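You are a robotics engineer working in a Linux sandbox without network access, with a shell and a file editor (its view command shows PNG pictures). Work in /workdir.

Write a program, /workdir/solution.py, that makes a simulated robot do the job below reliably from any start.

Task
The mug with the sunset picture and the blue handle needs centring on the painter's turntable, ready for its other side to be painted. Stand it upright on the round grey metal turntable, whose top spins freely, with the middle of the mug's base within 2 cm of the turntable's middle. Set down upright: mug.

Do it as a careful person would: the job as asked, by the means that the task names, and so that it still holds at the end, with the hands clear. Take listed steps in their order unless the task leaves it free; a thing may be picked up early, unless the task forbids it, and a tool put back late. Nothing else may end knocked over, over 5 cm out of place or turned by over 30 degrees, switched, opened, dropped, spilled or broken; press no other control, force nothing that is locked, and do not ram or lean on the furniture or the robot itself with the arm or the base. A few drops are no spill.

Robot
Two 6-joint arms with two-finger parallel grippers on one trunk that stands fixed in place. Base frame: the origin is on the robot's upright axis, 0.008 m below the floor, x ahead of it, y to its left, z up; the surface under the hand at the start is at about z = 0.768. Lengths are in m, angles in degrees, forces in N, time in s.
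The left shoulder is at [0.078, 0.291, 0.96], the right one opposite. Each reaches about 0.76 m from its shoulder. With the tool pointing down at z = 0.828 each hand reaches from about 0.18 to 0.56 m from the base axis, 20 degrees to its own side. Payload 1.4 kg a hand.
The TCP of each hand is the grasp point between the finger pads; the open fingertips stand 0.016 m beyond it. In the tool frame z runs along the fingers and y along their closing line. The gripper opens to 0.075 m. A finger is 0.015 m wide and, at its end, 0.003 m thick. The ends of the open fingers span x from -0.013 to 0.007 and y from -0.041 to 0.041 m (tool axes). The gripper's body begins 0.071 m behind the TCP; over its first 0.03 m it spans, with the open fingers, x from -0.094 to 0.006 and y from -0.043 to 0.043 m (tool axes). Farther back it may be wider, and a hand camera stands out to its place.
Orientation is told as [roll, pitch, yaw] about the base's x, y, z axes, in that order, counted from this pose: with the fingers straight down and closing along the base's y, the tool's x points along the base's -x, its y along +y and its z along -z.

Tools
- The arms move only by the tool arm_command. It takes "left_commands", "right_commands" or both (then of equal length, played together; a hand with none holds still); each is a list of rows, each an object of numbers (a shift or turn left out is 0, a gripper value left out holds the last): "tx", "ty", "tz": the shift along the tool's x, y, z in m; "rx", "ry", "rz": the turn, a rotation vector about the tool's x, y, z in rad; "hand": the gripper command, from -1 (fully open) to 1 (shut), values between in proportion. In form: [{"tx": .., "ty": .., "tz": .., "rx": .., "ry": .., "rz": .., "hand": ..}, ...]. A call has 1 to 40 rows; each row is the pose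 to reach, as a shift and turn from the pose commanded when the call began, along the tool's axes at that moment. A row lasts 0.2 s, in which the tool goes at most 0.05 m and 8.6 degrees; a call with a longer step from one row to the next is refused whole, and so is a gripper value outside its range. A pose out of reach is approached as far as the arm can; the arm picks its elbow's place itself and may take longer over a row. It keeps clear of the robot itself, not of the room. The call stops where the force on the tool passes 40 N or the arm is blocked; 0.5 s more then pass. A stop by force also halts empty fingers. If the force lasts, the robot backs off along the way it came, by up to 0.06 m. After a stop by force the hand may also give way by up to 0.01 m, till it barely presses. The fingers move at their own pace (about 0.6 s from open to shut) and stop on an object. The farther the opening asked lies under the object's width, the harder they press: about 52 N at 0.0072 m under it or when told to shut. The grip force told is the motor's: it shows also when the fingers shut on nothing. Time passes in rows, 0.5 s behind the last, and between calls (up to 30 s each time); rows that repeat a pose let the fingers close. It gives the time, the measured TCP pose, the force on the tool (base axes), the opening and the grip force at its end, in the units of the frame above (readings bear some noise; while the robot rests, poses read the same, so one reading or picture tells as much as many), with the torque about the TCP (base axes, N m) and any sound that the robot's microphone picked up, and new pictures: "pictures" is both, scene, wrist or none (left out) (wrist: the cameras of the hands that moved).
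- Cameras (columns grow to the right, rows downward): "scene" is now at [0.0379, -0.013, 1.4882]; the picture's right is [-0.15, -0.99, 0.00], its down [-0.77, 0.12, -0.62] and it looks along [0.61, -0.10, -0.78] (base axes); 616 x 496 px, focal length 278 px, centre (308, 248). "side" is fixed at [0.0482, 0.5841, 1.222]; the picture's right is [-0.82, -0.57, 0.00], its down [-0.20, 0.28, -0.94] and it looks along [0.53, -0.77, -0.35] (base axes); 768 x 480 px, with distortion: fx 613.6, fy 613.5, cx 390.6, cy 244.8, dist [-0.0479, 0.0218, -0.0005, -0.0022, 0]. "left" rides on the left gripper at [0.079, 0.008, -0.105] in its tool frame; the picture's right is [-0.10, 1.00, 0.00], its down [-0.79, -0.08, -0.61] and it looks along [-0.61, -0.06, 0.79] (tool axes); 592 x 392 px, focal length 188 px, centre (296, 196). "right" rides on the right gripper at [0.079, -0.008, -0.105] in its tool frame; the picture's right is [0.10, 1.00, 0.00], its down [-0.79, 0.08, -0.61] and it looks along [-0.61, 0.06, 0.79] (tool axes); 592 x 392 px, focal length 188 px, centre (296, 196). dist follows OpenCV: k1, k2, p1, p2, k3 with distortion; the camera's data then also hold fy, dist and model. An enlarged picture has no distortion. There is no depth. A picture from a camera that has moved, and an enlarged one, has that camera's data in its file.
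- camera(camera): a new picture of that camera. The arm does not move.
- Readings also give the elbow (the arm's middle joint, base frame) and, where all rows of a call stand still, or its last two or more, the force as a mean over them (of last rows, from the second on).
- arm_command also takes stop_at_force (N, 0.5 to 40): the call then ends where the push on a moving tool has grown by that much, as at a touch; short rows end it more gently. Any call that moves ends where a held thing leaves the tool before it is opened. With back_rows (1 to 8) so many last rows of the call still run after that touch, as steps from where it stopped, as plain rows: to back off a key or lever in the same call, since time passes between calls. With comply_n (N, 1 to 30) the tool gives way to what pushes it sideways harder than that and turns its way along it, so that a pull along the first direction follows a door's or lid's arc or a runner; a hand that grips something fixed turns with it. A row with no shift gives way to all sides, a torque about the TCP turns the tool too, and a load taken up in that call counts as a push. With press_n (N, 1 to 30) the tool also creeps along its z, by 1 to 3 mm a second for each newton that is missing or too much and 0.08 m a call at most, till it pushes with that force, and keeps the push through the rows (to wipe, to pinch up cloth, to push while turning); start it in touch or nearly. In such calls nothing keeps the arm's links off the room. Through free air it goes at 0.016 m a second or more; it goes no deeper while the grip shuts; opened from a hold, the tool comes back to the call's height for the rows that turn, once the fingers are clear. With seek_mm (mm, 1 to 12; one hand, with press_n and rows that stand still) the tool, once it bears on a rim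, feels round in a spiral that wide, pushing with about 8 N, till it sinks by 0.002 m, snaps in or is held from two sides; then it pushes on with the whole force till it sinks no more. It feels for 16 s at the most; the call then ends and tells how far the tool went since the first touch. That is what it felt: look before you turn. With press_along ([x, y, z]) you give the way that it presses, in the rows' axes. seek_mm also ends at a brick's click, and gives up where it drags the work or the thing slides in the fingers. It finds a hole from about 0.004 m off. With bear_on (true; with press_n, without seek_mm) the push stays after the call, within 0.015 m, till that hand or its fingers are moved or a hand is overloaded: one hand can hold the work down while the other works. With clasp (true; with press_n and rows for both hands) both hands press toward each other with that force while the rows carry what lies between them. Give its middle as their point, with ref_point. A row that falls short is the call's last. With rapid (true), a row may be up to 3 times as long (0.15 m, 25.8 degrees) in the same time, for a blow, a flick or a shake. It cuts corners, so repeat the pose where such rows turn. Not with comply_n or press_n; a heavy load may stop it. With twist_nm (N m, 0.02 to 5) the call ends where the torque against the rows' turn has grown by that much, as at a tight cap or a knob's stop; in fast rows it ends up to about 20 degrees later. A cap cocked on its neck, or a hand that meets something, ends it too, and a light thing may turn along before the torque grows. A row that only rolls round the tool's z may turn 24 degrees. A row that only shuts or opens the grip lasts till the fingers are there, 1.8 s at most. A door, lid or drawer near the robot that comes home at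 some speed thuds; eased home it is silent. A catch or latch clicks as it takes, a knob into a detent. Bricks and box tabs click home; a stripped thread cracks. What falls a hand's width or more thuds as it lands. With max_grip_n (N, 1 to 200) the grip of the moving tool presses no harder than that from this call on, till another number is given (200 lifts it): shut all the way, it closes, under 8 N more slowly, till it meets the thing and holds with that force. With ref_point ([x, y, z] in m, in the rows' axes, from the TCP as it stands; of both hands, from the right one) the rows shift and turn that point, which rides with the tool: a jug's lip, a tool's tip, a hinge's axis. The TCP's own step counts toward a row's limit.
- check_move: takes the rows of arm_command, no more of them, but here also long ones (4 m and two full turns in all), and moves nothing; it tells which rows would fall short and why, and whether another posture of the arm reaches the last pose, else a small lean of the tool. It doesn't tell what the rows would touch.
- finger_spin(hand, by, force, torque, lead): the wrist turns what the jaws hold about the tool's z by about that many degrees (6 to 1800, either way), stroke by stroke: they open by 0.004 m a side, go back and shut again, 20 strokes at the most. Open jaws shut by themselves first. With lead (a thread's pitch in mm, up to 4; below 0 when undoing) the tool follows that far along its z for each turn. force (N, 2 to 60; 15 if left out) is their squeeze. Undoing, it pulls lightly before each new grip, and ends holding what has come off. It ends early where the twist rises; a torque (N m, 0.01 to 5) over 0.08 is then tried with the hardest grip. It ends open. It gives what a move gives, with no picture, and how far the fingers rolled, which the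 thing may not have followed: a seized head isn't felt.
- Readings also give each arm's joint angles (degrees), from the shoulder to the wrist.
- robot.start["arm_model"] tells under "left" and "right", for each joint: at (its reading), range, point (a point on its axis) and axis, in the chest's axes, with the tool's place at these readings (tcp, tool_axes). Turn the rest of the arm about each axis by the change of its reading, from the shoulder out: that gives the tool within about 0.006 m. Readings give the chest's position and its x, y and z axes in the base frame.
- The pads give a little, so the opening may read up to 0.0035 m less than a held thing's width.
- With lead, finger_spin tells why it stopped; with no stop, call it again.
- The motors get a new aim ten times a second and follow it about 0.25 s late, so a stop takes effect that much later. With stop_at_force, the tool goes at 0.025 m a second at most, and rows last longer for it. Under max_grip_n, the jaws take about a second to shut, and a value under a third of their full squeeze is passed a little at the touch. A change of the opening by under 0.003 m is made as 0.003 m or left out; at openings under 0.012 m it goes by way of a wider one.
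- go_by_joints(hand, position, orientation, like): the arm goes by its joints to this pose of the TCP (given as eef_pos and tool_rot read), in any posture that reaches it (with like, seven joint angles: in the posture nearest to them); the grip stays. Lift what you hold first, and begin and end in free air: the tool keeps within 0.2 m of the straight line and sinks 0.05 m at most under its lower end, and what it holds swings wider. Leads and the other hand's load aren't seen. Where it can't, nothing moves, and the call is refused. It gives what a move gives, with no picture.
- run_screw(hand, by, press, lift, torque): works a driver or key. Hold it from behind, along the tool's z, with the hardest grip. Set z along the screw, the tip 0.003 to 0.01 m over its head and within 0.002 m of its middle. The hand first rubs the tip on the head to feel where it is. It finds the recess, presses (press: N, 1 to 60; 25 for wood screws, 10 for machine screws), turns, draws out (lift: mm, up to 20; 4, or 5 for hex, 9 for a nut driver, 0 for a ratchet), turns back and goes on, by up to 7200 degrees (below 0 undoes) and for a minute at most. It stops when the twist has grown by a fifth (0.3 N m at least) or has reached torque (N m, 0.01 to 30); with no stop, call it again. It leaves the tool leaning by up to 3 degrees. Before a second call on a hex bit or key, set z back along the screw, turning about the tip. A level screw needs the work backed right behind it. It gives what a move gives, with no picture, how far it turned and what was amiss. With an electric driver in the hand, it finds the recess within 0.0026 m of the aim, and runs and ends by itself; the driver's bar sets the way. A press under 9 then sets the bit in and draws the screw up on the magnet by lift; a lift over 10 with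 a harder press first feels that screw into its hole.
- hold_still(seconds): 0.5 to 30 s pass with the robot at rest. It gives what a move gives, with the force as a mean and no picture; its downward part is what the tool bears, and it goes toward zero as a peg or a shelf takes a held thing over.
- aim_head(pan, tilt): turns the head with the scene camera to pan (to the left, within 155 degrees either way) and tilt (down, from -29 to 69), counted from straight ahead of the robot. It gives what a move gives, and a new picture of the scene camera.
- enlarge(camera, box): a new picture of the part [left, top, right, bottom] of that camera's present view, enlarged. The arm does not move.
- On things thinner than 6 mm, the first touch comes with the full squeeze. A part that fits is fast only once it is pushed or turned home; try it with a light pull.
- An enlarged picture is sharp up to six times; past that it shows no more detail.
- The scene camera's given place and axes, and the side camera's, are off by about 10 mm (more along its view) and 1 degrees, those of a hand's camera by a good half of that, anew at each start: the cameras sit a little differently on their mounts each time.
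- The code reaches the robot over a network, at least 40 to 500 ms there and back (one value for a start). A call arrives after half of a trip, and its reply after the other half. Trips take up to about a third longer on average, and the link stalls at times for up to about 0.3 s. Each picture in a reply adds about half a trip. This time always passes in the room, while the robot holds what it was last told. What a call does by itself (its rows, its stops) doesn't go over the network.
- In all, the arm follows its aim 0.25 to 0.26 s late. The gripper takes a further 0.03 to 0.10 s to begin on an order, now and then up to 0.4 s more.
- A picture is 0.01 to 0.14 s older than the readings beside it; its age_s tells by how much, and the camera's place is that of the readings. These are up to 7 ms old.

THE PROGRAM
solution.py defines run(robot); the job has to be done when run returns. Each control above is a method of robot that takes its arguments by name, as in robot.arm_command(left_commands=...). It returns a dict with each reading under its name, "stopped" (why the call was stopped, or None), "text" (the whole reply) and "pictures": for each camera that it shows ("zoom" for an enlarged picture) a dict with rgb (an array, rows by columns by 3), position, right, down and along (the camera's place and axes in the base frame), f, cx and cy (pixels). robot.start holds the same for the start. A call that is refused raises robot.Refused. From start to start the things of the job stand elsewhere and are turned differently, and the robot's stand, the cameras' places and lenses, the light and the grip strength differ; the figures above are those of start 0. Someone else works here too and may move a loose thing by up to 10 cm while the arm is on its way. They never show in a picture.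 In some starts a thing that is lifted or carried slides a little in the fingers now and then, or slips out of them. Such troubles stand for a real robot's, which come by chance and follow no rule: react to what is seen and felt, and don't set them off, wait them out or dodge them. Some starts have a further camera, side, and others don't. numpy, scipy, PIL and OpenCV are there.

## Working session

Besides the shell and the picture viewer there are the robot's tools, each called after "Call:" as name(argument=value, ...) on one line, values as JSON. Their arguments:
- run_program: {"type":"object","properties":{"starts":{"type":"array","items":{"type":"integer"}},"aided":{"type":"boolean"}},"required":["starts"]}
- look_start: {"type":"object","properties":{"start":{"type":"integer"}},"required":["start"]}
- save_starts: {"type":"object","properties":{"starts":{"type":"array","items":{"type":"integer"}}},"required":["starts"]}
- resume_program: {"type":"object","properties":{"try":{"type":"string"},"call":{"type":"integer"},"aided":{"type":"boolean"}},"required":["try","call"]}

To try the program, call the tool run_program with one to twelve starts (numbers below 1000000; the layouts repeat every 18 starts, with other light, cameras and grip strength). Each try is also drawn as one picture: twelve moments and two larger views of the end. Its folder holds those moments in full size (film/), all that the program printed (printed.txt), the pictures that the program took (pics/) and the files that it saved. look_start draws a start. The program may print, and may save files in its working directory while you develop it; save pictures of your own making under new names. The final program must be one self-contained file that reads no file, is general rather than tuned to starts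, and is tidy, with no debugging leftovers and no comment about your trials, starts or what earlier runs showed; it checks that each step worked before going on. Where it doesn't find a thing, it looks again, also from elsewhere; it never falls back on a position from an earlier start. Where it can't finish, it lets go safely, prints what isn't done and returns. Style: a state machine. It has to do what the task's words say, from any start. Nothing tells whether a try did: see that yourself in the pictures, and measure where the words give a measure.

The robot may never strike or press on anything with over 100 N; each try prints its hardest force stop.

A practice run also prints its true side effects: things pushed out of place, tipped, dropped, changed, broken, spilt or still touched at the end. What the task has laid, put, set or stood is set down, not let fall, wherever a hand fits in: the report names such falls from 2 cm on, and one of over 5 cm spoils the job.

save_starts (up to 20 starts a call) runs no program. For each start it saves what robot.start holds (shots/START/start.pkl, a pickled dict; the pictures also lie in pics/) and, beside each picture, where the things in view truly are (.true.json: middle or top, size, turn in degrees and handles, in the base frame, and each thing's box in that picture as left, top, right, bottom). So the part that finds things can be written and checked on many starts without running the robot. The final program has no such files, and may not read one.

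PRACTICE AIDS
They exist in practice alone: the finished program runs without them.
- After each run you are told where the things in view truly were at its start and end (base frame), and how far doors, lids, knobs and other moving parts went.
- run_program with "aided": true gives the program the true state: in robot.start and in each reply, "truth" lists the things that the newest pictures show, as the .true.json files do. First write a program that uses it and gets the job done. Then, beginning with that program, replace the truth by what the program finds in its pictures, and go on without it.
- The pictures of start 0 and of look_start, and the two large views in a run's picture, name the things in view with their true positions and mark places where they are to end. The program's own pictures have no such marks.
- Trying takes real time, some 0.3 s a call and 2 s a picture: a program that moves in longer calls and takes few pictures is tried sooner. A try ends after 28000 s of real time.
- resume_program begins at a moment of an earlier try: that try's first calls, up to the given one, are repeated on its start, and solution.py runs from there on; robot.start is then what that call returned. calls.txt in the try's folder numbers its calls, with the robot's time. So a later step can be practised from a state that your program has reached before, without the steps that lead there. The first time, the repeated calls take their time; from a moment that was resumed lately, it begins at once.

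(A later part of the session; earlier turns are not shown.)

Call:
run_program(starts=[31012,31013,31014,31015,31016,31017,31018,31019,31020,31021,31022,31023])

```text
start 31012: the program ran to its end; ended at 138 s after 88 calls; force stops 0; side effects: none; picture: runs/019_start31012/film.png
truly, at the start (base frame, m): sunset mug middle [0.49, -0.131, 0.814], turned -89.0 degrees; middle of the banding wheel top [0.571, 0.116, 0.828], turned -89.0 degrees; wheel head middle [0.571, 0.116, 0.821], turned to -0.0 degrees (shut 0.0, open 360.0); banding wheel middle [0.571, 0.116, 0.786], turned -89.0 degrees; black paint marker middle [0.587, -0.283, 0.772], turned -89.0 degrees
truly, at the end (base frame, m): sunset mug middle [0.557, 0.132, 0.876], turned -52.0 degrees; middle of the banding wheel top [0.571, 0.116, 0.828], turned -90.0 degrees
truly, parts that move: wheel head turns from 0 (shut) to 360 (open) degrees: -0 at the start, -1.4 to -0 on the way, -1.4 at the end; nib of the black marker slides from 0 (shut) to 3 (open) mm: -0 at the start, -0 to -0 on the way, -0 at the end
Done: the mug stands on the turntable, 1 mm from its middle.

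start 31013: the program ran to its end; ended at 67 s after 46 calls; force stops 0; side effects: none; picture: runs/019_start31013/film.png
truly, at the start (base frame, m): sunset mug middle [0.529, -0.132, 0.812], turned -89.0 degrees; middle of the banding wheel top [0.561, 0.09, 0.826], turned -89.0 degrees; wheel head middle [0.561, 0.09, 0.82], turned to -0.0 degrees (shut 0.0, open 360.0); banding wheel middle [0.561, 0.09, 0.784], turned -89.0 degrees; black paint marker middle [0.578, -0.31, 0.77], turned -89.0 degrees
truly, at the end (base frame, m): sunset mug middle [0.55, 0.111, 0.874], turned -66.0 degrees; middle of the banding wheel top [0.561, 0.09, 0.826], turned -87.0 degrees; black paint marker middle [0.578, -0.31, 0.77], turned -89.0 degrees
truly, parts that move: wheel head turns from 0 (shut) to 360 (open) degrees: -0 at the start, -0 to 1.8 on the way, 1.8 at the end; nib of the black marker slides from 0 (shut) to 3 (open) mm: -0 at the start, -0 to -0 on the way, -0 at the end
Done: the mug stands on the turntable, 3 mm from its middle.

start 31014: the program ran to its end; ended at 111 s after 78 calls; force stops 0; side effects: none; picture: runs/019_start31014/film.png
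truly, at the start (base frame, m): sunset mug middle [0.416, -0.13, 0.805], turned -91.0 degrees; middle of the banding wheel top [0.557, 0.134, 0.819], turned -91.0 degrees; wheel head middle [0.557, 0.134, 0.813], turned to -0.0 degrees (shut 0.0, open 360.0); black paint marker middle [0.556, -0.266, 0.764], turned -91.0 degrees; banding wheel middle [0.557, 0.134, 0.777], turned -91.0 degrees
truly, at the end (base frame, m): sunset mug middle [0.543, 0.153, 0.867], turned -60.0 degrees; middle of the banding wheel top [0.557, 0.134, 0.819], turned -89.0 degrees; black paint marker middle [0.556, -0.266, 0.764], turned -91.0 degrees
truly, parts that move: wheel head turns from 0 (shut) to 360 (open) degrees: -0 at the start, -0 to 2.5 on the way, 2.5 at the end; nib of the black marker slides from 0 (shut) to 3 (open) mm: -0 at the start, -0 to -0 on the way, -0 at the end
Done: the mug stands on the turntable, 4 mm from its middle.

start 31015: the program ran to its end; ended at 91 s after 73 calls; force stops 0; side effects: none; picture: runs/019_start31015/film.png
truly, at the start (base frame, m): sunset mug middle [0.398, -0.07, 0.8], turned -88.0 degrees; middle of the banding wheel top [0.593, 0.087, 0.814], turned -88.0 degrees; wheel head middle [0.593, 0.087, 0.808], turned to -0.0 degrees (shut 0.0, open 360.0); banding wheel middle [0.593, 0.087, 0.772], turned -88.0 degrees; black paint marker middle [0.612, -0.313, 0.759], turned -88.0 degrees
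truly, at the end (base frame, m): sunset mug middle [0.579, 0.104, 0.862], turned -51.0 degrees; middle of the banding wheel top [0.593, 0.087, 0.814], turned -89.0 degrees
truly, parts that move: wheel head turns from 0 (shut) to 360 (open) degrees: -0 at the start, -0.4 to -0 on the way, -0.4 at the end
Done: the mug stands on the turntable, 2 mm from its middle.

start 31016: the program ran to its end; ended at 64 s after 57 calls; force stops 0; side effects: none; picture: runs/019_start31016/film.png
truly, at the start (base frame, m): sunset mug middle [0.536, -0.1, 0.814], turned -91.0 degrees; middle of the banding wheel top [0.615, 0.108, 0.828], turned -91.0 degrees; wheel head middle [0.615, 0.108, 0.821], turned to -0.0 degrees (shut 0.0, open 360.0); banding wheel middle [0.615, 0.108, 0.786], turned -91.0 degrees; black paint marker middle [0.619, -0.292, 0.772], turned -91.0 degrees
truly, at the end (base frame, m): sunset mug middle [0.601, 0.127, 0.876], turned -63.0 degrees; middle of the banding wheel top [0.615, 0.108, 0.828], turned -90.0 degrees
truly, parts that move: wheel head turns from 0 (shut) to 360 (open) degrees: -0 at the start, -0 to 0.1 on the way, 0.1 at the end; nib of the black marker slides from 0 (shut) to 3 (open) mm: -0 at the start, -0 to -0 on the way, -0 at the end
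Done: the mug stands on the turntable, 4 mm from its middle.

start 31017: the program ran to its end; ended at 52 s after 44 calls; force stops 0; side effects: none; picture: runs/019_start31017/film.png
truly, at the start (base frame, m): sunset mug middle [0.426, -0.155, 0.812], turned -92.0 degrees; middle of the banding wheel top [0.557, 0.066, 0.826], turned -92.0 degrees; wheel head middle [0.557, 0.066, 0.82], turned to -0.0 degrees (shut 0.0, open 360.0); banding wheel middle [0.557, 0.066, 0.784], turned -92.0 degrees; black paint marker middle [0.549, -0.334, 0.771], turned -92.0 degrees
truly, at the end (base frame, m): sunset mug middle [0.544, 0.086, 0.874], turned -60.0 degrees; middle of the banding wheel top [0.557, 0.066, 0.826], turned -95.0 degrees; black paint marker middle [0.549, -0.334, 0.771], turned -92.0 degrees
truly, parts that move: wheel head turns from 0 (shut) to 360 (open) degrees: -0 at the start, -3.2 to -0 on the way, -3.1 at the end; nib of the black marker slides from 0 (shut) to 3 (open) mm: -0 at the start, -0 to -0 on the way, -0 at the end
Done: the mug stands on the turntable, 3 mm from its middle.

start 31018: the program ran to its end; ended at 60 s after 46 calls; force stops 0; side effects: none; picture: runs/019_start31018/film.png
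truly, at the start (base frame, m): sunset mug middle [0.495, -0.129, 0.809], turned -94.0 degrees; middle of the banding wheel top [0.574, 0.098, 0.823], turned -94.0 degrees; wheel head middle [0.574, 0.098, 0.816], turned to -0.0 degrees (shut 0.0, open 360.0); black paint marker middle [0.557, -0.302, 0.767], turned -94.0 degrees; banding wheel middle [0.574, 0.098, 0.781], turned -94.0 degrees
truly, at the end (base frame, m): sunset mug middle [0.566, 0.121, 0.871], turned -82.0 degrees; middle of the banding wheel top [0.574, 0.098, 0.823], turned -103.0 degrees; black paint marker middle [0.557, -0.302, 0.767], turned -94.0 degrees
truly, parts that move: wheel head turns from 0 (shut) to 360 (open) degrees: -0 at the start, -9.2 to -0 on the way, -9.2 at the end; nib of the black marker slides from 0 (shut) to 3 (open) mm: -0 at the start, -0 to -0 on the way, -0 at the end
Done: the mug stands on the turntable, 5 mm from its middle.

start 31019: the program ran to its end; ended at 84 s after 73 calls; force stops 0; side effects: none; picture: runs/019_start31019/film.png
truly, at the start (base frame, m): sunset mug middle [0.497, -0.153, 0.816], turned -94.0 degrees; middle of the banding wheel top [0.628, 0.09, 0.83], turned -94.0 degrees; wheel head middle [0.628, 0.09, 0.823], turned to -0.0 degrees (shut 0.0, open 360.0)
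truly, at the end (base frame, m): sunset mug middle [0.618, 0.112, 0.878], turned -64.0 degrees; middle of the banding wheel top [0.628, 0.09, 0.83], turned -99.0 degrees
truly, parts that move: wheel head turns from 0 (shut) to 360 (open) degrees: -0 at the start, -5.6 to -0 on the way, -5.6 at the end; nib of the black marker slides from 0 (shut) to 3 (open) mm: -0 at the start, -0 to -0 on the way, -0 at the end
carry was interrupted: stopped in row 5 (left hand): the held thing left the tool; the commanded pose is now the measured one
Done: the mug stands on the turntable, 3 mm from its middle.

start 31020: the program ran to its end; ended at 57 s after 48 calls; force stops 0; side effects: none; picture: runs/019_start31020/film.png
truly, at the start (base frame, m): sunset mug middle [0.536, -0.002, 0.808], turned -85.0 degrees; middle of the banding wheel top [0.577, 0.168, 0.822], turned -85.0 degrees; wheel head middle [0.577, 0.168, 0.815], turned to -0.0 degrees (shut 0.0, open 360.0); banding wheel middle [0.577, 0.168, 0.78], turned -85.0 degrees
truly, at the end (base frame, m): sunset mug middle [0.564, 0.183, 0.87], turned -55.0 degrees; middle of the banding wheel top [0.577, 0.168, 0.822], turned -81.0 degrees
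truly, parts that move: wheel head turns from 0 (shut) to 360 (open) degrees: -0 at the start, -0 to 3.7 on the way, 3.7 at the end; nib of the black marker slides from 0 (shut) to 3 (open) mm: -0 at the start, -0 to -0 on the way, -0 at the end
Done: the mug stands on the turntable, 2 mm from its middle.

start 31021: the program ran to its end; ended at 54 s after 46 calls; force stops 0; side effects: none; picture: runs/019_start31021/film.png
truly, at the start (base frame, m): sunset mug middle [0.377, -0.165, 0.817], turned -90.0 degrees; middle of the banding wheel top [0.553, 0.107, 0.831], turned -90.0 degrees; wheel head middle [0.553, 0.107, 0.824], turned to -0.0 degrees (shut 0.0, open 360.0); banding wheel middle [0.553, 0.107, 0.789], turned -90.0 degrees; black paint marker middle [0.558, -0.293, 0.775], turned -90.0 degrees
truly, at the end (base frame, m): sunset mug middle [0.541, 0.125, 0.879], turned -55.0 degrees; middle of the banding wheel top [0.553, 0.107, 0.831], turned -91.0 degrees; black paint marker middle [0.558, -0.293, 0.775], turned -90.0 degrees
truly, parts that move: wheel head turns from 0 (shut) to 360 (open) degrees: -0 at the start, -0.1 to -0 on the way, -0.1 at the end; nib of the black marker slides from 0 (shut) to 3 (open) mm: -0 at the start, -0 to -0 on the way, -0 at the end
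Done: the mug stands on the turntable, 1 mm from its middle.

start 31022: the program ran to its end; ended at 61 s after 47 calls; force stops 0; side effects: none; picture: runs/019_start31022/film.png
truly, at the start (base frame, m): sunset mug middle [0.469, -0.182, 0.817], turned -88.0 degrees; middle of the banding wheel top [0.542, 0.128, 0.831], turned -88.0 degrees; wheel head middle [0.542, 0.128, 0.824], turned to -0.0 degrees (shut 0.0, open 360.0); banding wheel middle [0.542, 0.128, 0.789], turned -88.0 degrees; black paint marker middle [0.565, -0.271, 0.775], turned -88.0 degrees
truly, at the end (base frame, m): sunset mug middle [0.53, 0.147, 0.879], turned -59.0 degrees; middle of the banding wheel top [0.542, 0.128, 0.831], turned -85.0 degrees; black paint marker middle [0.565, -0.271, 0.775], turned -88.0 degrees
truly, parts that move: wheel head turns from 0 (shut) to 360 (open) degrees: -0 at the start, -0 to 2.7 on the way, 2.6 at the end; nib of the black marker slides from 0 (shut) to 3 (open) mm: -0 at the start, -0 to -0 on the way, -0 at the end
Done: the mug stands on the turntable, 2 mm from its middle.

start 31023: the program ran to its end; ended at 62 s after 44 calls; force stops 0; side effects: none; picture: runs/019_start31023/film.png
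truly, at the start (base frame, m): sunset mug middle [0.479, -0.135, 0.812], turned -89.0 degrees; middle of the banding wheel top [0.606, 0.156, 0.826], turned -89.0 degrees; wheel head middle [0.606, 0.156, 0.82], turned to -0.0 degrees (shut 0.0, open 360.0); banding wheel middle [0.606, 0.156, 0.784], turned -89.0 degrees
truly, at the end (base frame, m): sunset mug middle [0.593, 0.172, 0.874], turned -55.0 degrees; middle of the banding wheel top [0.606, 0.156, 0.826], turned -83.0 degrees
truly, parts that move: wheel head turns from 0 (shut) to 360 (open) degrees: -0 at the start, -0 to 6.4 on the way, 6.4 at the end; nib of the black marker slides from 0 (shut) to 3 (open) mm: -0 at the start, -0 to -0 on the way, -0 at the end
Done: the mug stands on the turntable, 1 mm from its middle.
```

Call:
run_program(starts=[540010,540011,540012,540013,540014,540015,540016,540017,540018,540019,540020,540021])

```text
start 540010: the program ran to its end; ended at 58 s after 48 calls; force stops 0; side effects: none; picture: runs/020_start540010/film.png
truly, at the start (base frame, m): sunset mug middle [0.581, -0.083, 0.807], turned -85.0 degrees; middle of the banding wheel top [0.594, 0.18, 0.821], turned -85.0 degrees; wheel head middle [0.594, 0.18, 0.815], turned to -0.0 degrees (shut 0.0, open 360.0); banding wheel middle [0.594, 0.18, 0.779], turned -85.0 degrees; black paint marker middle [0.635, -0.218, 0.765], turned -85.0 degrees
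truly, at the end (base frame, m): sunset mug middle [0.579, 0.202, 0.869], turned -59.0 degrees; middle of the banding wheel top [0.594, 0.18, 0.821], turned -86.0 degrees
truly, parts that move: wheel head turns from 0 (shut) to 360 (open) degrees: -0 at the start, -0.6 to -0 on the way, -0.6 at the end; nib of the black marker slides from 0 (shut) to 3 (open) mm: -0 at the start, -0 to -0 on the way, -0 at the end
Done: the mug stands on the turntable, 5 mm from its middle.

start 540011: the program ran to its end; ended at 61 s after 46 calls; force stops 0; side effects: none; picture: runs/020_start540011/film.png
truly, at the start (base frame, m): sunset mug middle [0.541, -0.06, 0.805], turned -83.0 degrees; middle of the banding wheel top [0.532, 0.16, 0.819], turned -83.0 degrees; wheel head middle [0.532, 0.16, 0.813], turned to -0.0 degrees (shut 0.0, open 360.0); banding wheel middle [0.532, 0.16, 0.777], turned -83.0 degrees
truly, at the end (base frame, m): sunset mug middle [0.52, 0.177, 0.867], turned -64.0 degrees; middle of the banding wheel top [0.532, 0.16, 0.819], turned -79.0 degrees; wheel head middle [0.532, 0.16, 0.813], turned to 3.8 degrees (shut 0.0, open 360.0)
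truly, parts that move: wheel head turns from 0 (shut) to 360 (open) degrees: -0 at the start, -0 to 3.8 on the way, 3.8 at the end; nib of the black marker slides from 0 (shut) to 3 (open) mm: -0 at the start, -0 to -0 on the way, -0 at the end
Done: the mug stands on the turntable, 3 mm from its middle.

start 540012: the program ran to its end; ended at 112 s after 77 calls; force stops 0; side effects: none; picture: runs/020_start540012/film.png
truly, at the start (base frame, m): sunset mug middle [0.492, -0.194, 0.801], turned -88.0 degrees; middle of the banding wheel top [0.598, 0.095, 0.815], turned -88.0 degrees; wheel head middle [0.598, 0.095, 0.808], turned to -0.0 degrees (shut 0.0, open 360.0); banding wheel middle [0.598, 0.095, 0.773], turned -88.0 degrees
truly, at the end (base frame, m): sunset mug middle [0.582, 0.111, 0.863], turned -49.0 degrees; middle of the banding wheel top [0.598, 0.095, 0.815], turned -87.0 degrees
truly, parts that move: wheel head turns from 0 (shut) to 360 (open) degrees: -0 at the start, -0 to 1.5 on the way, 1 at the end; nib of the black marker slides from 0 (shut) to 3 (open) mm: -0 at the start, -0 to -0 on the way, -0 at the end
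Done: the mug stands on the turntable, 2 mm from its middle.

start 540013: the program ran to its end; ended at 64 s after 46 calls; force stops 0; side effects: none; picture: runs/020_start540013/film.png
truly, at the start (base frame, m): sunset mug middle [0.502, -0.138, 0.817], turned -92.0 degrees; middle of the banding wheel top [0.619, 0.075, 0.831], turned -92.0 degrees; wheel head middle [0.619, 0.075, 0.824], turned to -0.0 degrees (shut 0.0, open 360.0); banding wheel middle [0.619, 0.075, 0.789], turned -92.0 degrees; black paint marker middle [0.614, -0.325, 0.775], turned -92.0 degrees
truly, at the end (base frame, m): sunset mug middle [0.609, 0.097, 0.879], turned -68.0 degrees; middle of the banding wheel top [0.619, 0.075, 0.831], turned -91.0 degrees
truly, parts that move: wheel head turns from 0 (shut) to 360 (open) degrees: -0 at the start, -0 to 0.4 on the way, 0.4 at the end; nib of the black marker slides from 0 (shut) to 3 (open) mm: -0 at the start, -0 to -0 on the way, -0 at the end
Done: the mug stands on the turntable, 3 mm from its middle.

start 540014: the program ran to its end; ended at 78 s after 59 calls; force stops 0; side effects: none; picture: runs/020_start540014/film.png
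truly, at the start (base frame, m): sunset mug middle [0.521, -0.2, 0.801], turned -89.0 degrees; middle of the banding wheel top [0.57, 0.1, 0.815], turned -89.0 degrees; wheel head middle [0.57, 0.1, 0.808], turned to -0.0 degrees (shut 0.0, open 360.0); banding wheel middle [0.57, 0.1, 0.773], turned -89.0 degrees
truly, at the end (base frame, m): sunset mug middle [0.559, 0.121, 0.863], turned -56.0 degrees; middle of the banding wheel top [0.57, 0.1, 0.815], turned -95.0 degrees
truly, parts that move: wheel head turns from 0 (shut) to 360 (open) degrees: -0 at the start, -6.7 to -0 on the way, -6.2 at the end; nib of the black marker slides from 0 (shut) to 3 (open) mm: -0 at the start, -0 to -0 on the way, -0 at the end
Done: the mug stands on the turntable, 4 mm from its middle.

start 540015: the program ran to its end; ended at 165 s after 135 calls; force stops 0; side effects: none; picture: runs/020_start540015/film.png
truly, at the start (base frame, m): sunset mug middle [0.478, -0.196, 0.804], turned -97.0 degrees; middle of the banding wheel top [0.615, 0.07, 0.818], turned -97.0 degrees; wheel head middle [0.615, 0.07, 0.812], turned to -0.0 degrees (shut 0.0, open 360.0); banding wheel middle [0.615, 0.07, 0.776], turned -97.0 degrees; black paint marker middle [0.576, -0.328, 0.762], turned -97.0 degrees
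truly, at the end (base frame, m): sunset mug middle [0.598, 0.083, 0.866], turned -41.0 degrees; middle of the banding wheel top [0.615, 0.07, 0.818], turned -91.0 degrees; black paint marker middle [0.576, -0.328, 0.762], turned -97.0 degrees
truly, parts that move: wheel head turns from 0 (shut) to 360 (open) degrees: -0 at the start, -0 to 6.1 on the way, 6.1 at the end; nib of the black marker slides from 0 (shut) to 3 (open) mm: -0 at the start, -0 to -0 on the way, -0 at the end
Done: the mug stands on the turntable, 1 mm from its middle.

start 540016: the program ran to its end; ended at 104 s after 85 calls; force stops 0; side effects: none; picture: runs/020_start540016/film.png
truly, at the start (base frame, m): sunset mug middle [0.49, -0.132, 0.802], turned -89.0 degrees; middle of the banding wheel top [0.571, 0.116, 0.816], turned -89.0 degrees; wheel head middle [0.571, 0.116, 0.81], turned to -0.0 degrees (shut 0.0, open 360.0); banding wheel middle [0.571, 0.116, 0.774], turned -89.0 degrees; black paint marker middle [0.587, -0.284, 0.761], turned -89.0 degrees
truly, at the end (base frame, m): sunset mug middle [0.556, 0.134, 0.864], turned -54.0 degrees; middle of the banding wheel top [0.571, 0.116, 0.816], turned -92.0 degrees
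truly, parts that move: wheel head turns from 0 (shut) to 360 (open) degrees: -0 at the start, -3.5 to -0 on the way, -3.5 at the end; nib of the black marker slides from 0 (shut) to 3 (open) mm: -0 at the start, -0 to -0 on the way, -0 at the end
Done: the mug stands on the turntable, 3 mm from its middle.

start 540017: the program ran to its end; ended at 52 s after 46 calls; force stops 0; side effects: none; picture: runs/020_start540017/film.png
truly, at the start (base frame, m): sunset mug middle [0.529, -0.132, 0.803], turned -89.0 degrees; middle of the banding wheel top [0.561, 0.09, 0.817], turned -89.0 degrees; wheel head middle [0.561, 0.09, 0.81], turned to -0.0 degrees (shut 0.0, open 360.0); banding wheel middle [0.561, 0.09, 0.775], turned -89.0 degrees; black paint marker middle [0.578, -0.309, 0.761], turned -89.0 degrees
truly, at the end (base frame, m): sunset mug middle [0.551, 0.108, 0.865], turned -72.0 degrees; middle of the banding wheel top [0.561, 0.09, 0.817], turned -87.0 degrees; black paint marker middle [0.578, -0.309, 0.761], turned -89.0 degrees
truly, parts that move: wheel head turns from 0 (shut) to 360 (open) degrees: -0 at the start, -0 to 1.9 on the way, 1.8 at the end; nib of the black marker slides from 0 (shut) to 3 (open) mm: -0 at the start, -0 to -0 on the way, -0 at the end
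Done: the mug stands on the turntable, 4 mm from its middle.

start 540018: the program ran to its end; ended at 67 s after 44 calls; force stops 0; side effects: none; picture: runs/020_start540018/film.png
truly, at the start (base frame, m): sunset mug middle [0.416, -0.13, 0.804], turned -91.0 degrees; middle of the banding wheel top [0.557, 0.134, 0.818], turned -91.0 degrees; wheel head middle [0.557, 0.134, 0.811], turned to -0.0 degrees (shut 0.0, open 360.0); banding wheel middle [0.557, 0.134, 0.776], turned -91.0 degrees; black paint marker middle [0.556, -0.266, 0.762], turned -91.0 degrees
truly, at the end (base frame, m): sunset mug middle [0.547, 0.152, 0.866], turned -56.0 degrees; middle of the banding wheel top [0.557, 0.134, 0.818], turned -84.0 degrees; black paint marker middle [0.556, -0.266, 0.762], turned -91.0 degrees
truly, parts that move: wheel head turns from 0 (shut) to 360 (open) degrees: -0 at the start, -0 to 6.9 on the way, 6.9 at the end; nib of the black marker slides from 0 (shut) to 3 (open) mm: -0 at the start, -0 to -0 on the way, -0 at the end
Done: the mug stands on the turntable, 2 mm from its middle.

start 540019: the program ran to its end; ended at 64 s after 46 calls; force stops 0; side effects: none; picture: runs/020_start540019/film.png
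truly, at the start (base frame, m): sunset mug middle [0.398, -0.07, 0.816], turned -88.0 degrees; middle of the banding wheel top [0.593, 0.087, 0.83], turned -88.0 degrees; wheel head middle [0.593, 0.087, 0.824], turned to -0.0 degrees (shut 0.0, open 360.0); banding wheel middle [0.593, 0.087, 0.788], turned -88.0 degrees; black paint marker middle [0.612, -0.313, 0.774], turned -88.0 degrees
truly, at the end (base frame, m): sunset mug middle [0.58, 0.106, 0.878], turned -60.0 degrees; middle of the banding wheel top [0.593, 0.087, 0.83], turned -89.0 degrees
truly, parts that move: wheel head turns from 0 (shut) to 360 (open) degrees: -0 at the start, -1 to -0 on the way, -0.9 at the end; nib of the black marker slides from 0 (shut) to 3 (open) mm: -0 at the start, -0 to -0 on the way, -0 at the end
Done: the mug stands on the turntable, 3 mm from its middle.

start 540020: the program ran to its end; ended at 120 s after 90 calls; force stops 0; side effects: none; picture: runs/020_start540020/film.png
truly, at the start (base frame, m): sunset mug middle [0.536, -0.1, 0.802], turned -91.0 degrees; middle of the banding wheel top [0.615, 0.108, 0.816], turned -91.0 degrees; wheel head middle [0.615, 0.108, 0.81], turned to -0.0 degrees (shut 0.0, open 360.0); banding wheel middle [0.615, 0.108, 0.774], turned -91.0 degrees
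truly, at the end (base frame, m): sunset mug middle [0.599, 0.125, 0.864], turned -54.0 degrees; middle of the banding wheel top [0.615, 0.108, 0.816], turned -90.0 degrees
truly, parts that move: wheel head turns from 0 (shut) to 360 (open) degrees: -0 at the start, -1 to 0.4 on the way, 0.4 at the end; nib of the black marker slides from 0 (shut) to 3 (open) mm: -0 at the start, -0 to -0 on the way, -0 at the end
Done: the mug stands on the turntable, 3 mm from its middle.

start 540021: the program ran to its end; ended at 73 s after 43 calls; force stops 0; side effects: none; picture: runs/020_start540021/film.png
truly, at the start (base frame, m): sunset mug middle [0.426, -0.155, 0.814], turned -92.0 degrees; middle of the banding wheel top [0.557, 0.066, 0.828], turned -92.0 degrees; wheel head middle [0.557, 0.066, 0.822], turned to -0.0 degrees (shut 0.0, open 360.0); banding wheel middle [0.557, 0.066, 0.786], turned -92.0 degrees; black paint marker middle [0.549, -0.334, 0.772], turned -92.0 degrees
truly, at the end (base frame, m): sunset mug middle [0.544, 0.088, 0.876], turned -64.0 degrees; middle of the banding wheel top [0.557, 0.066, 0.828], turned -93.0 degrees; black paint marker middle [0.549, -0.334, 0.772], turned -92.0 degrees
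truly, parts that move: wheel head turns from 0 (shut) to 360 (open) degrees: -0 at the start, -0.6 to -0 on the way, -0.6 at the end; nib of the black marker slides from 0 (shut) to 3 (open) mm: -0 at the start, -0 to -0 on the way, -0 at the end
Done: the mug stands on the turntable, 5 mm from its middle.
```

```bash
cd /workdir; python3 - <<'E'
import numpy as np
D='''2002 565 119 862 -72 574 98 814
2003 619 110 865 -66 628 90 817
2004 563 188 871 -59 576 168 823
2005 541 127 874 -60 553 107 826
2006 526 146 876 -52 542 128 828
2007 589 173 878 -45 606 156 830
2008 580 199 868 -54 594 180 820
2009 517 179 864 -61 532 160 816
2010 581 110 875 -44 598 95 827
2011 612 96 875 -68 619 75 827
2012 555 118 862 -43 570 100 814
2013 602 90 875 -66 615 70 827
31012 557 132 876 -52 571 116 828
31013 550 111 874 -66 561 90 826
31014 543 153 867 -60 557 134 819
31015 579 104 862 -51 593 87 814
31016 601 127 876 -63 615 108 828
31017 544 86 874 -60 557 66 826
31018 566 121 871 -82 574 98 823
31019 618 112 878 -64 628 90 830
31020 564 183 870 -55 577 168 822
31021 541 125 879 -55 553 107 831
31022 530 147 879 -59 542 128 831
31023 593 172 874 -55 606 156 826
540010 579 202 869 -59 594 180 821
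540011 520 177 867 -64 532 160 819
540012 582 111 863 -49 598 95 815
540013 609 97 879 -68 619 75 831
540014 559 121 863 -56 570 100 815
540015 598 83 866 -41 615 70 818
540016 556 134 864 -54 571 116 816
540017 551 108 865 -72 561 90 817
540018 547 152 866 -56 557 134 818
540019 580 106 878 -60 593 87 830
540020 599 125 864 -54 615 108 816
540021 544 88 876 -64 557 66 828'''
A=np.array([l.split() for l in D.split('\n')],float)
a=np.radians(A[:,4]); off=np.hypot(A[:,1]+21*np.cos(a)-A[:,5],A[:,2]+21*np.sin(a)-A[:,6])
print(len(A),off.round(1),off.max(),set(A[:,3]-A[:,7]))
E
grep -h "interrupted" runs/0{18,19,20}_*/printed.txt; cmp solution.py runs/020_start540021/solution.py && echo same; grep -n "open(\|pickle\|truth\|import " solution.py; grep -n -i "start\b" solution.py
```

```text
36 [2.7 0.9 3.  2.4 3.4 3.  2.6 4.9 1.9 1.8 3.7 4.5 1.2 3.1 3.6 1.  4.5 3.1
 5.5 3.2 2.4 0.8 1.5 1.5 5.8 3.4 2.2 3.3 3.7 1.4 2.8 4.  1.8 2.6 3.7 4.9] 5.78821448789817 {np.float64(48.0)}
lift was interrupted: stopped in row 2 (left hand): the held thing left the tool; the commanded pose is now the measured one
carry was interrupted: stopped in row 5 (left hand): the held thing left the tool; the commanded pose is now the measured one
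same
8:from dataclasses import dataclass, replace
10:import cv2
11:import numpy as np
12:from scipy.optimize import least_squares
13:from scipy.spatial.transform import Rotation
501:        model = robot.start["arm_model"][name]
504:        self.pivot = robot.start["chest position"] + np.r_[joints[0, :2], joints[1, 2]]
516:        self.read(robot.start)
518:        if name in robot.start["pictures"]:
519:            self.corrected(robot.start["pictures"][name])
```

View /workdir/runs/020_start540015/film.png

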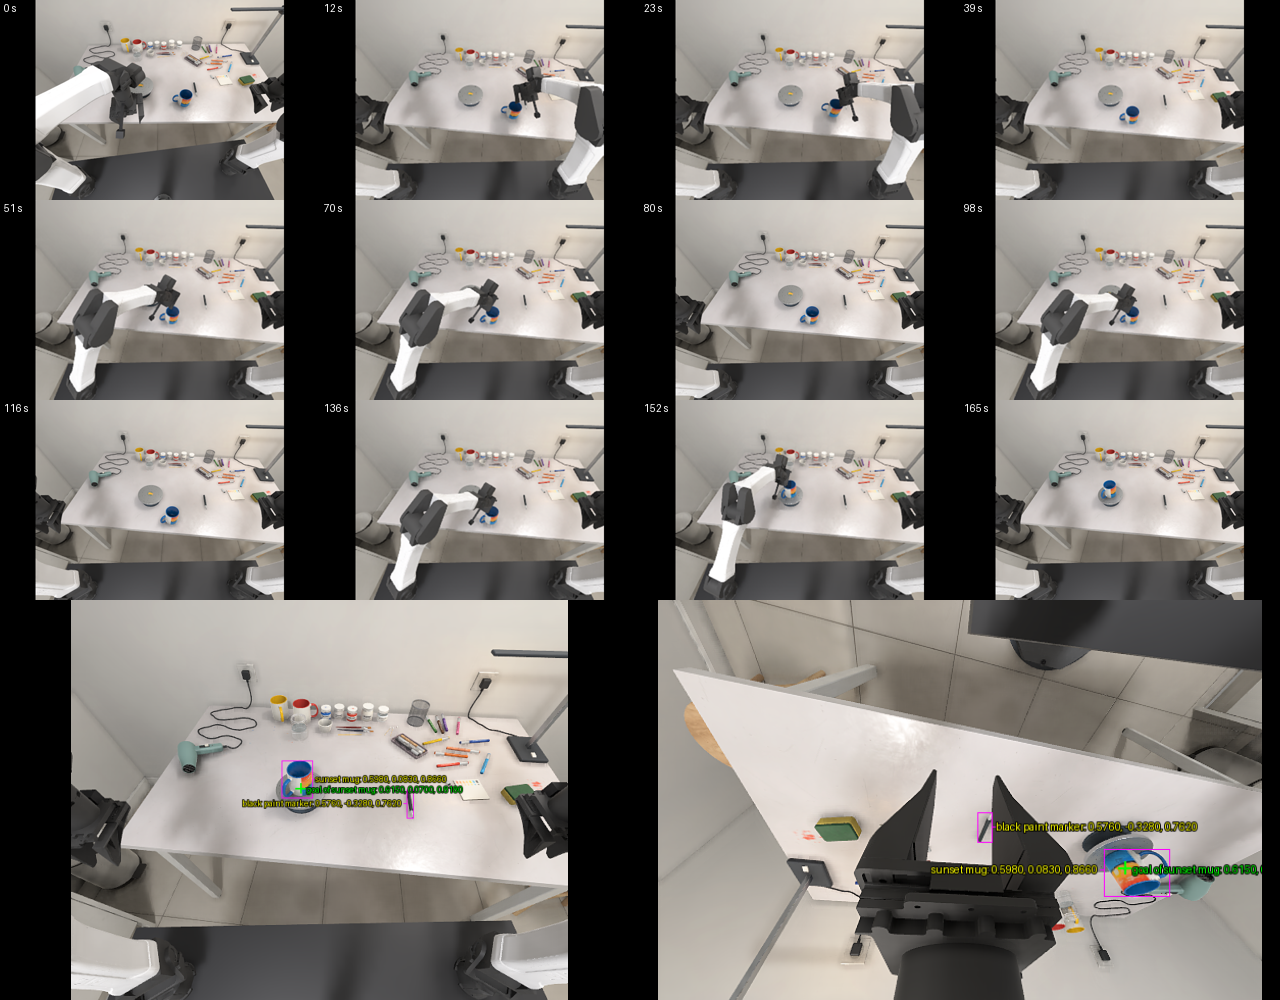

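```bash
cd /workdir; sed -n 14,26p runs/020_start540013/calls.txt | cut -c1-260
```

```text
14 21.0 s enlarge
15 23.5 s arm_command
16 23.8 s enlarge
17 25.0 s arm_command
18 26.6 s arm_command
19 28.7 s arm_command
20 29.8 s arm_command
21 31.0 s arm_command
22 31.2 s enlarge
23 31.7 s enlarge
24 33.5 s arm_command
25 33.7 s enlarge
26 35.7 s arm_command
```

```bash
cd /workdir; for d in runs/0{18,19,20}_*; do echo -n "${d##*start}:$(grep -c aim_head $d/calls.txt)/$(wc -l < $d/calls.txt) "; done; echo; for d in runs/0{18,19,20}_*; do grep -c aim_head $d/calls.txt; done | sort | uniq -c
```

```text
2002:2/49 2003:2/48 2004:2/47 2005:2/49 2006:3/69 2007:2/49 2008:4/105 2009:2/44 2010:3/82 2011:2/47 2012:3/76 2013:2/46 31012:4/88 31013:2/46 31014:3/78 31015:3/73 31016:2/57 31017:2/44 31018:2/46 31019:3/73 31020:2/48 31021:2/46 31022:2/47 31023:2/44 540010:2/48 540011:2/46 540012:3/77 540013:2/46 540014:3/59 540015:5/135 540016:4/85 540017:2/46 540018:2/44 540019:2/46 540020:4/90 540021:2/43 
     23 2
      8 3
      4 4
      1 5
```

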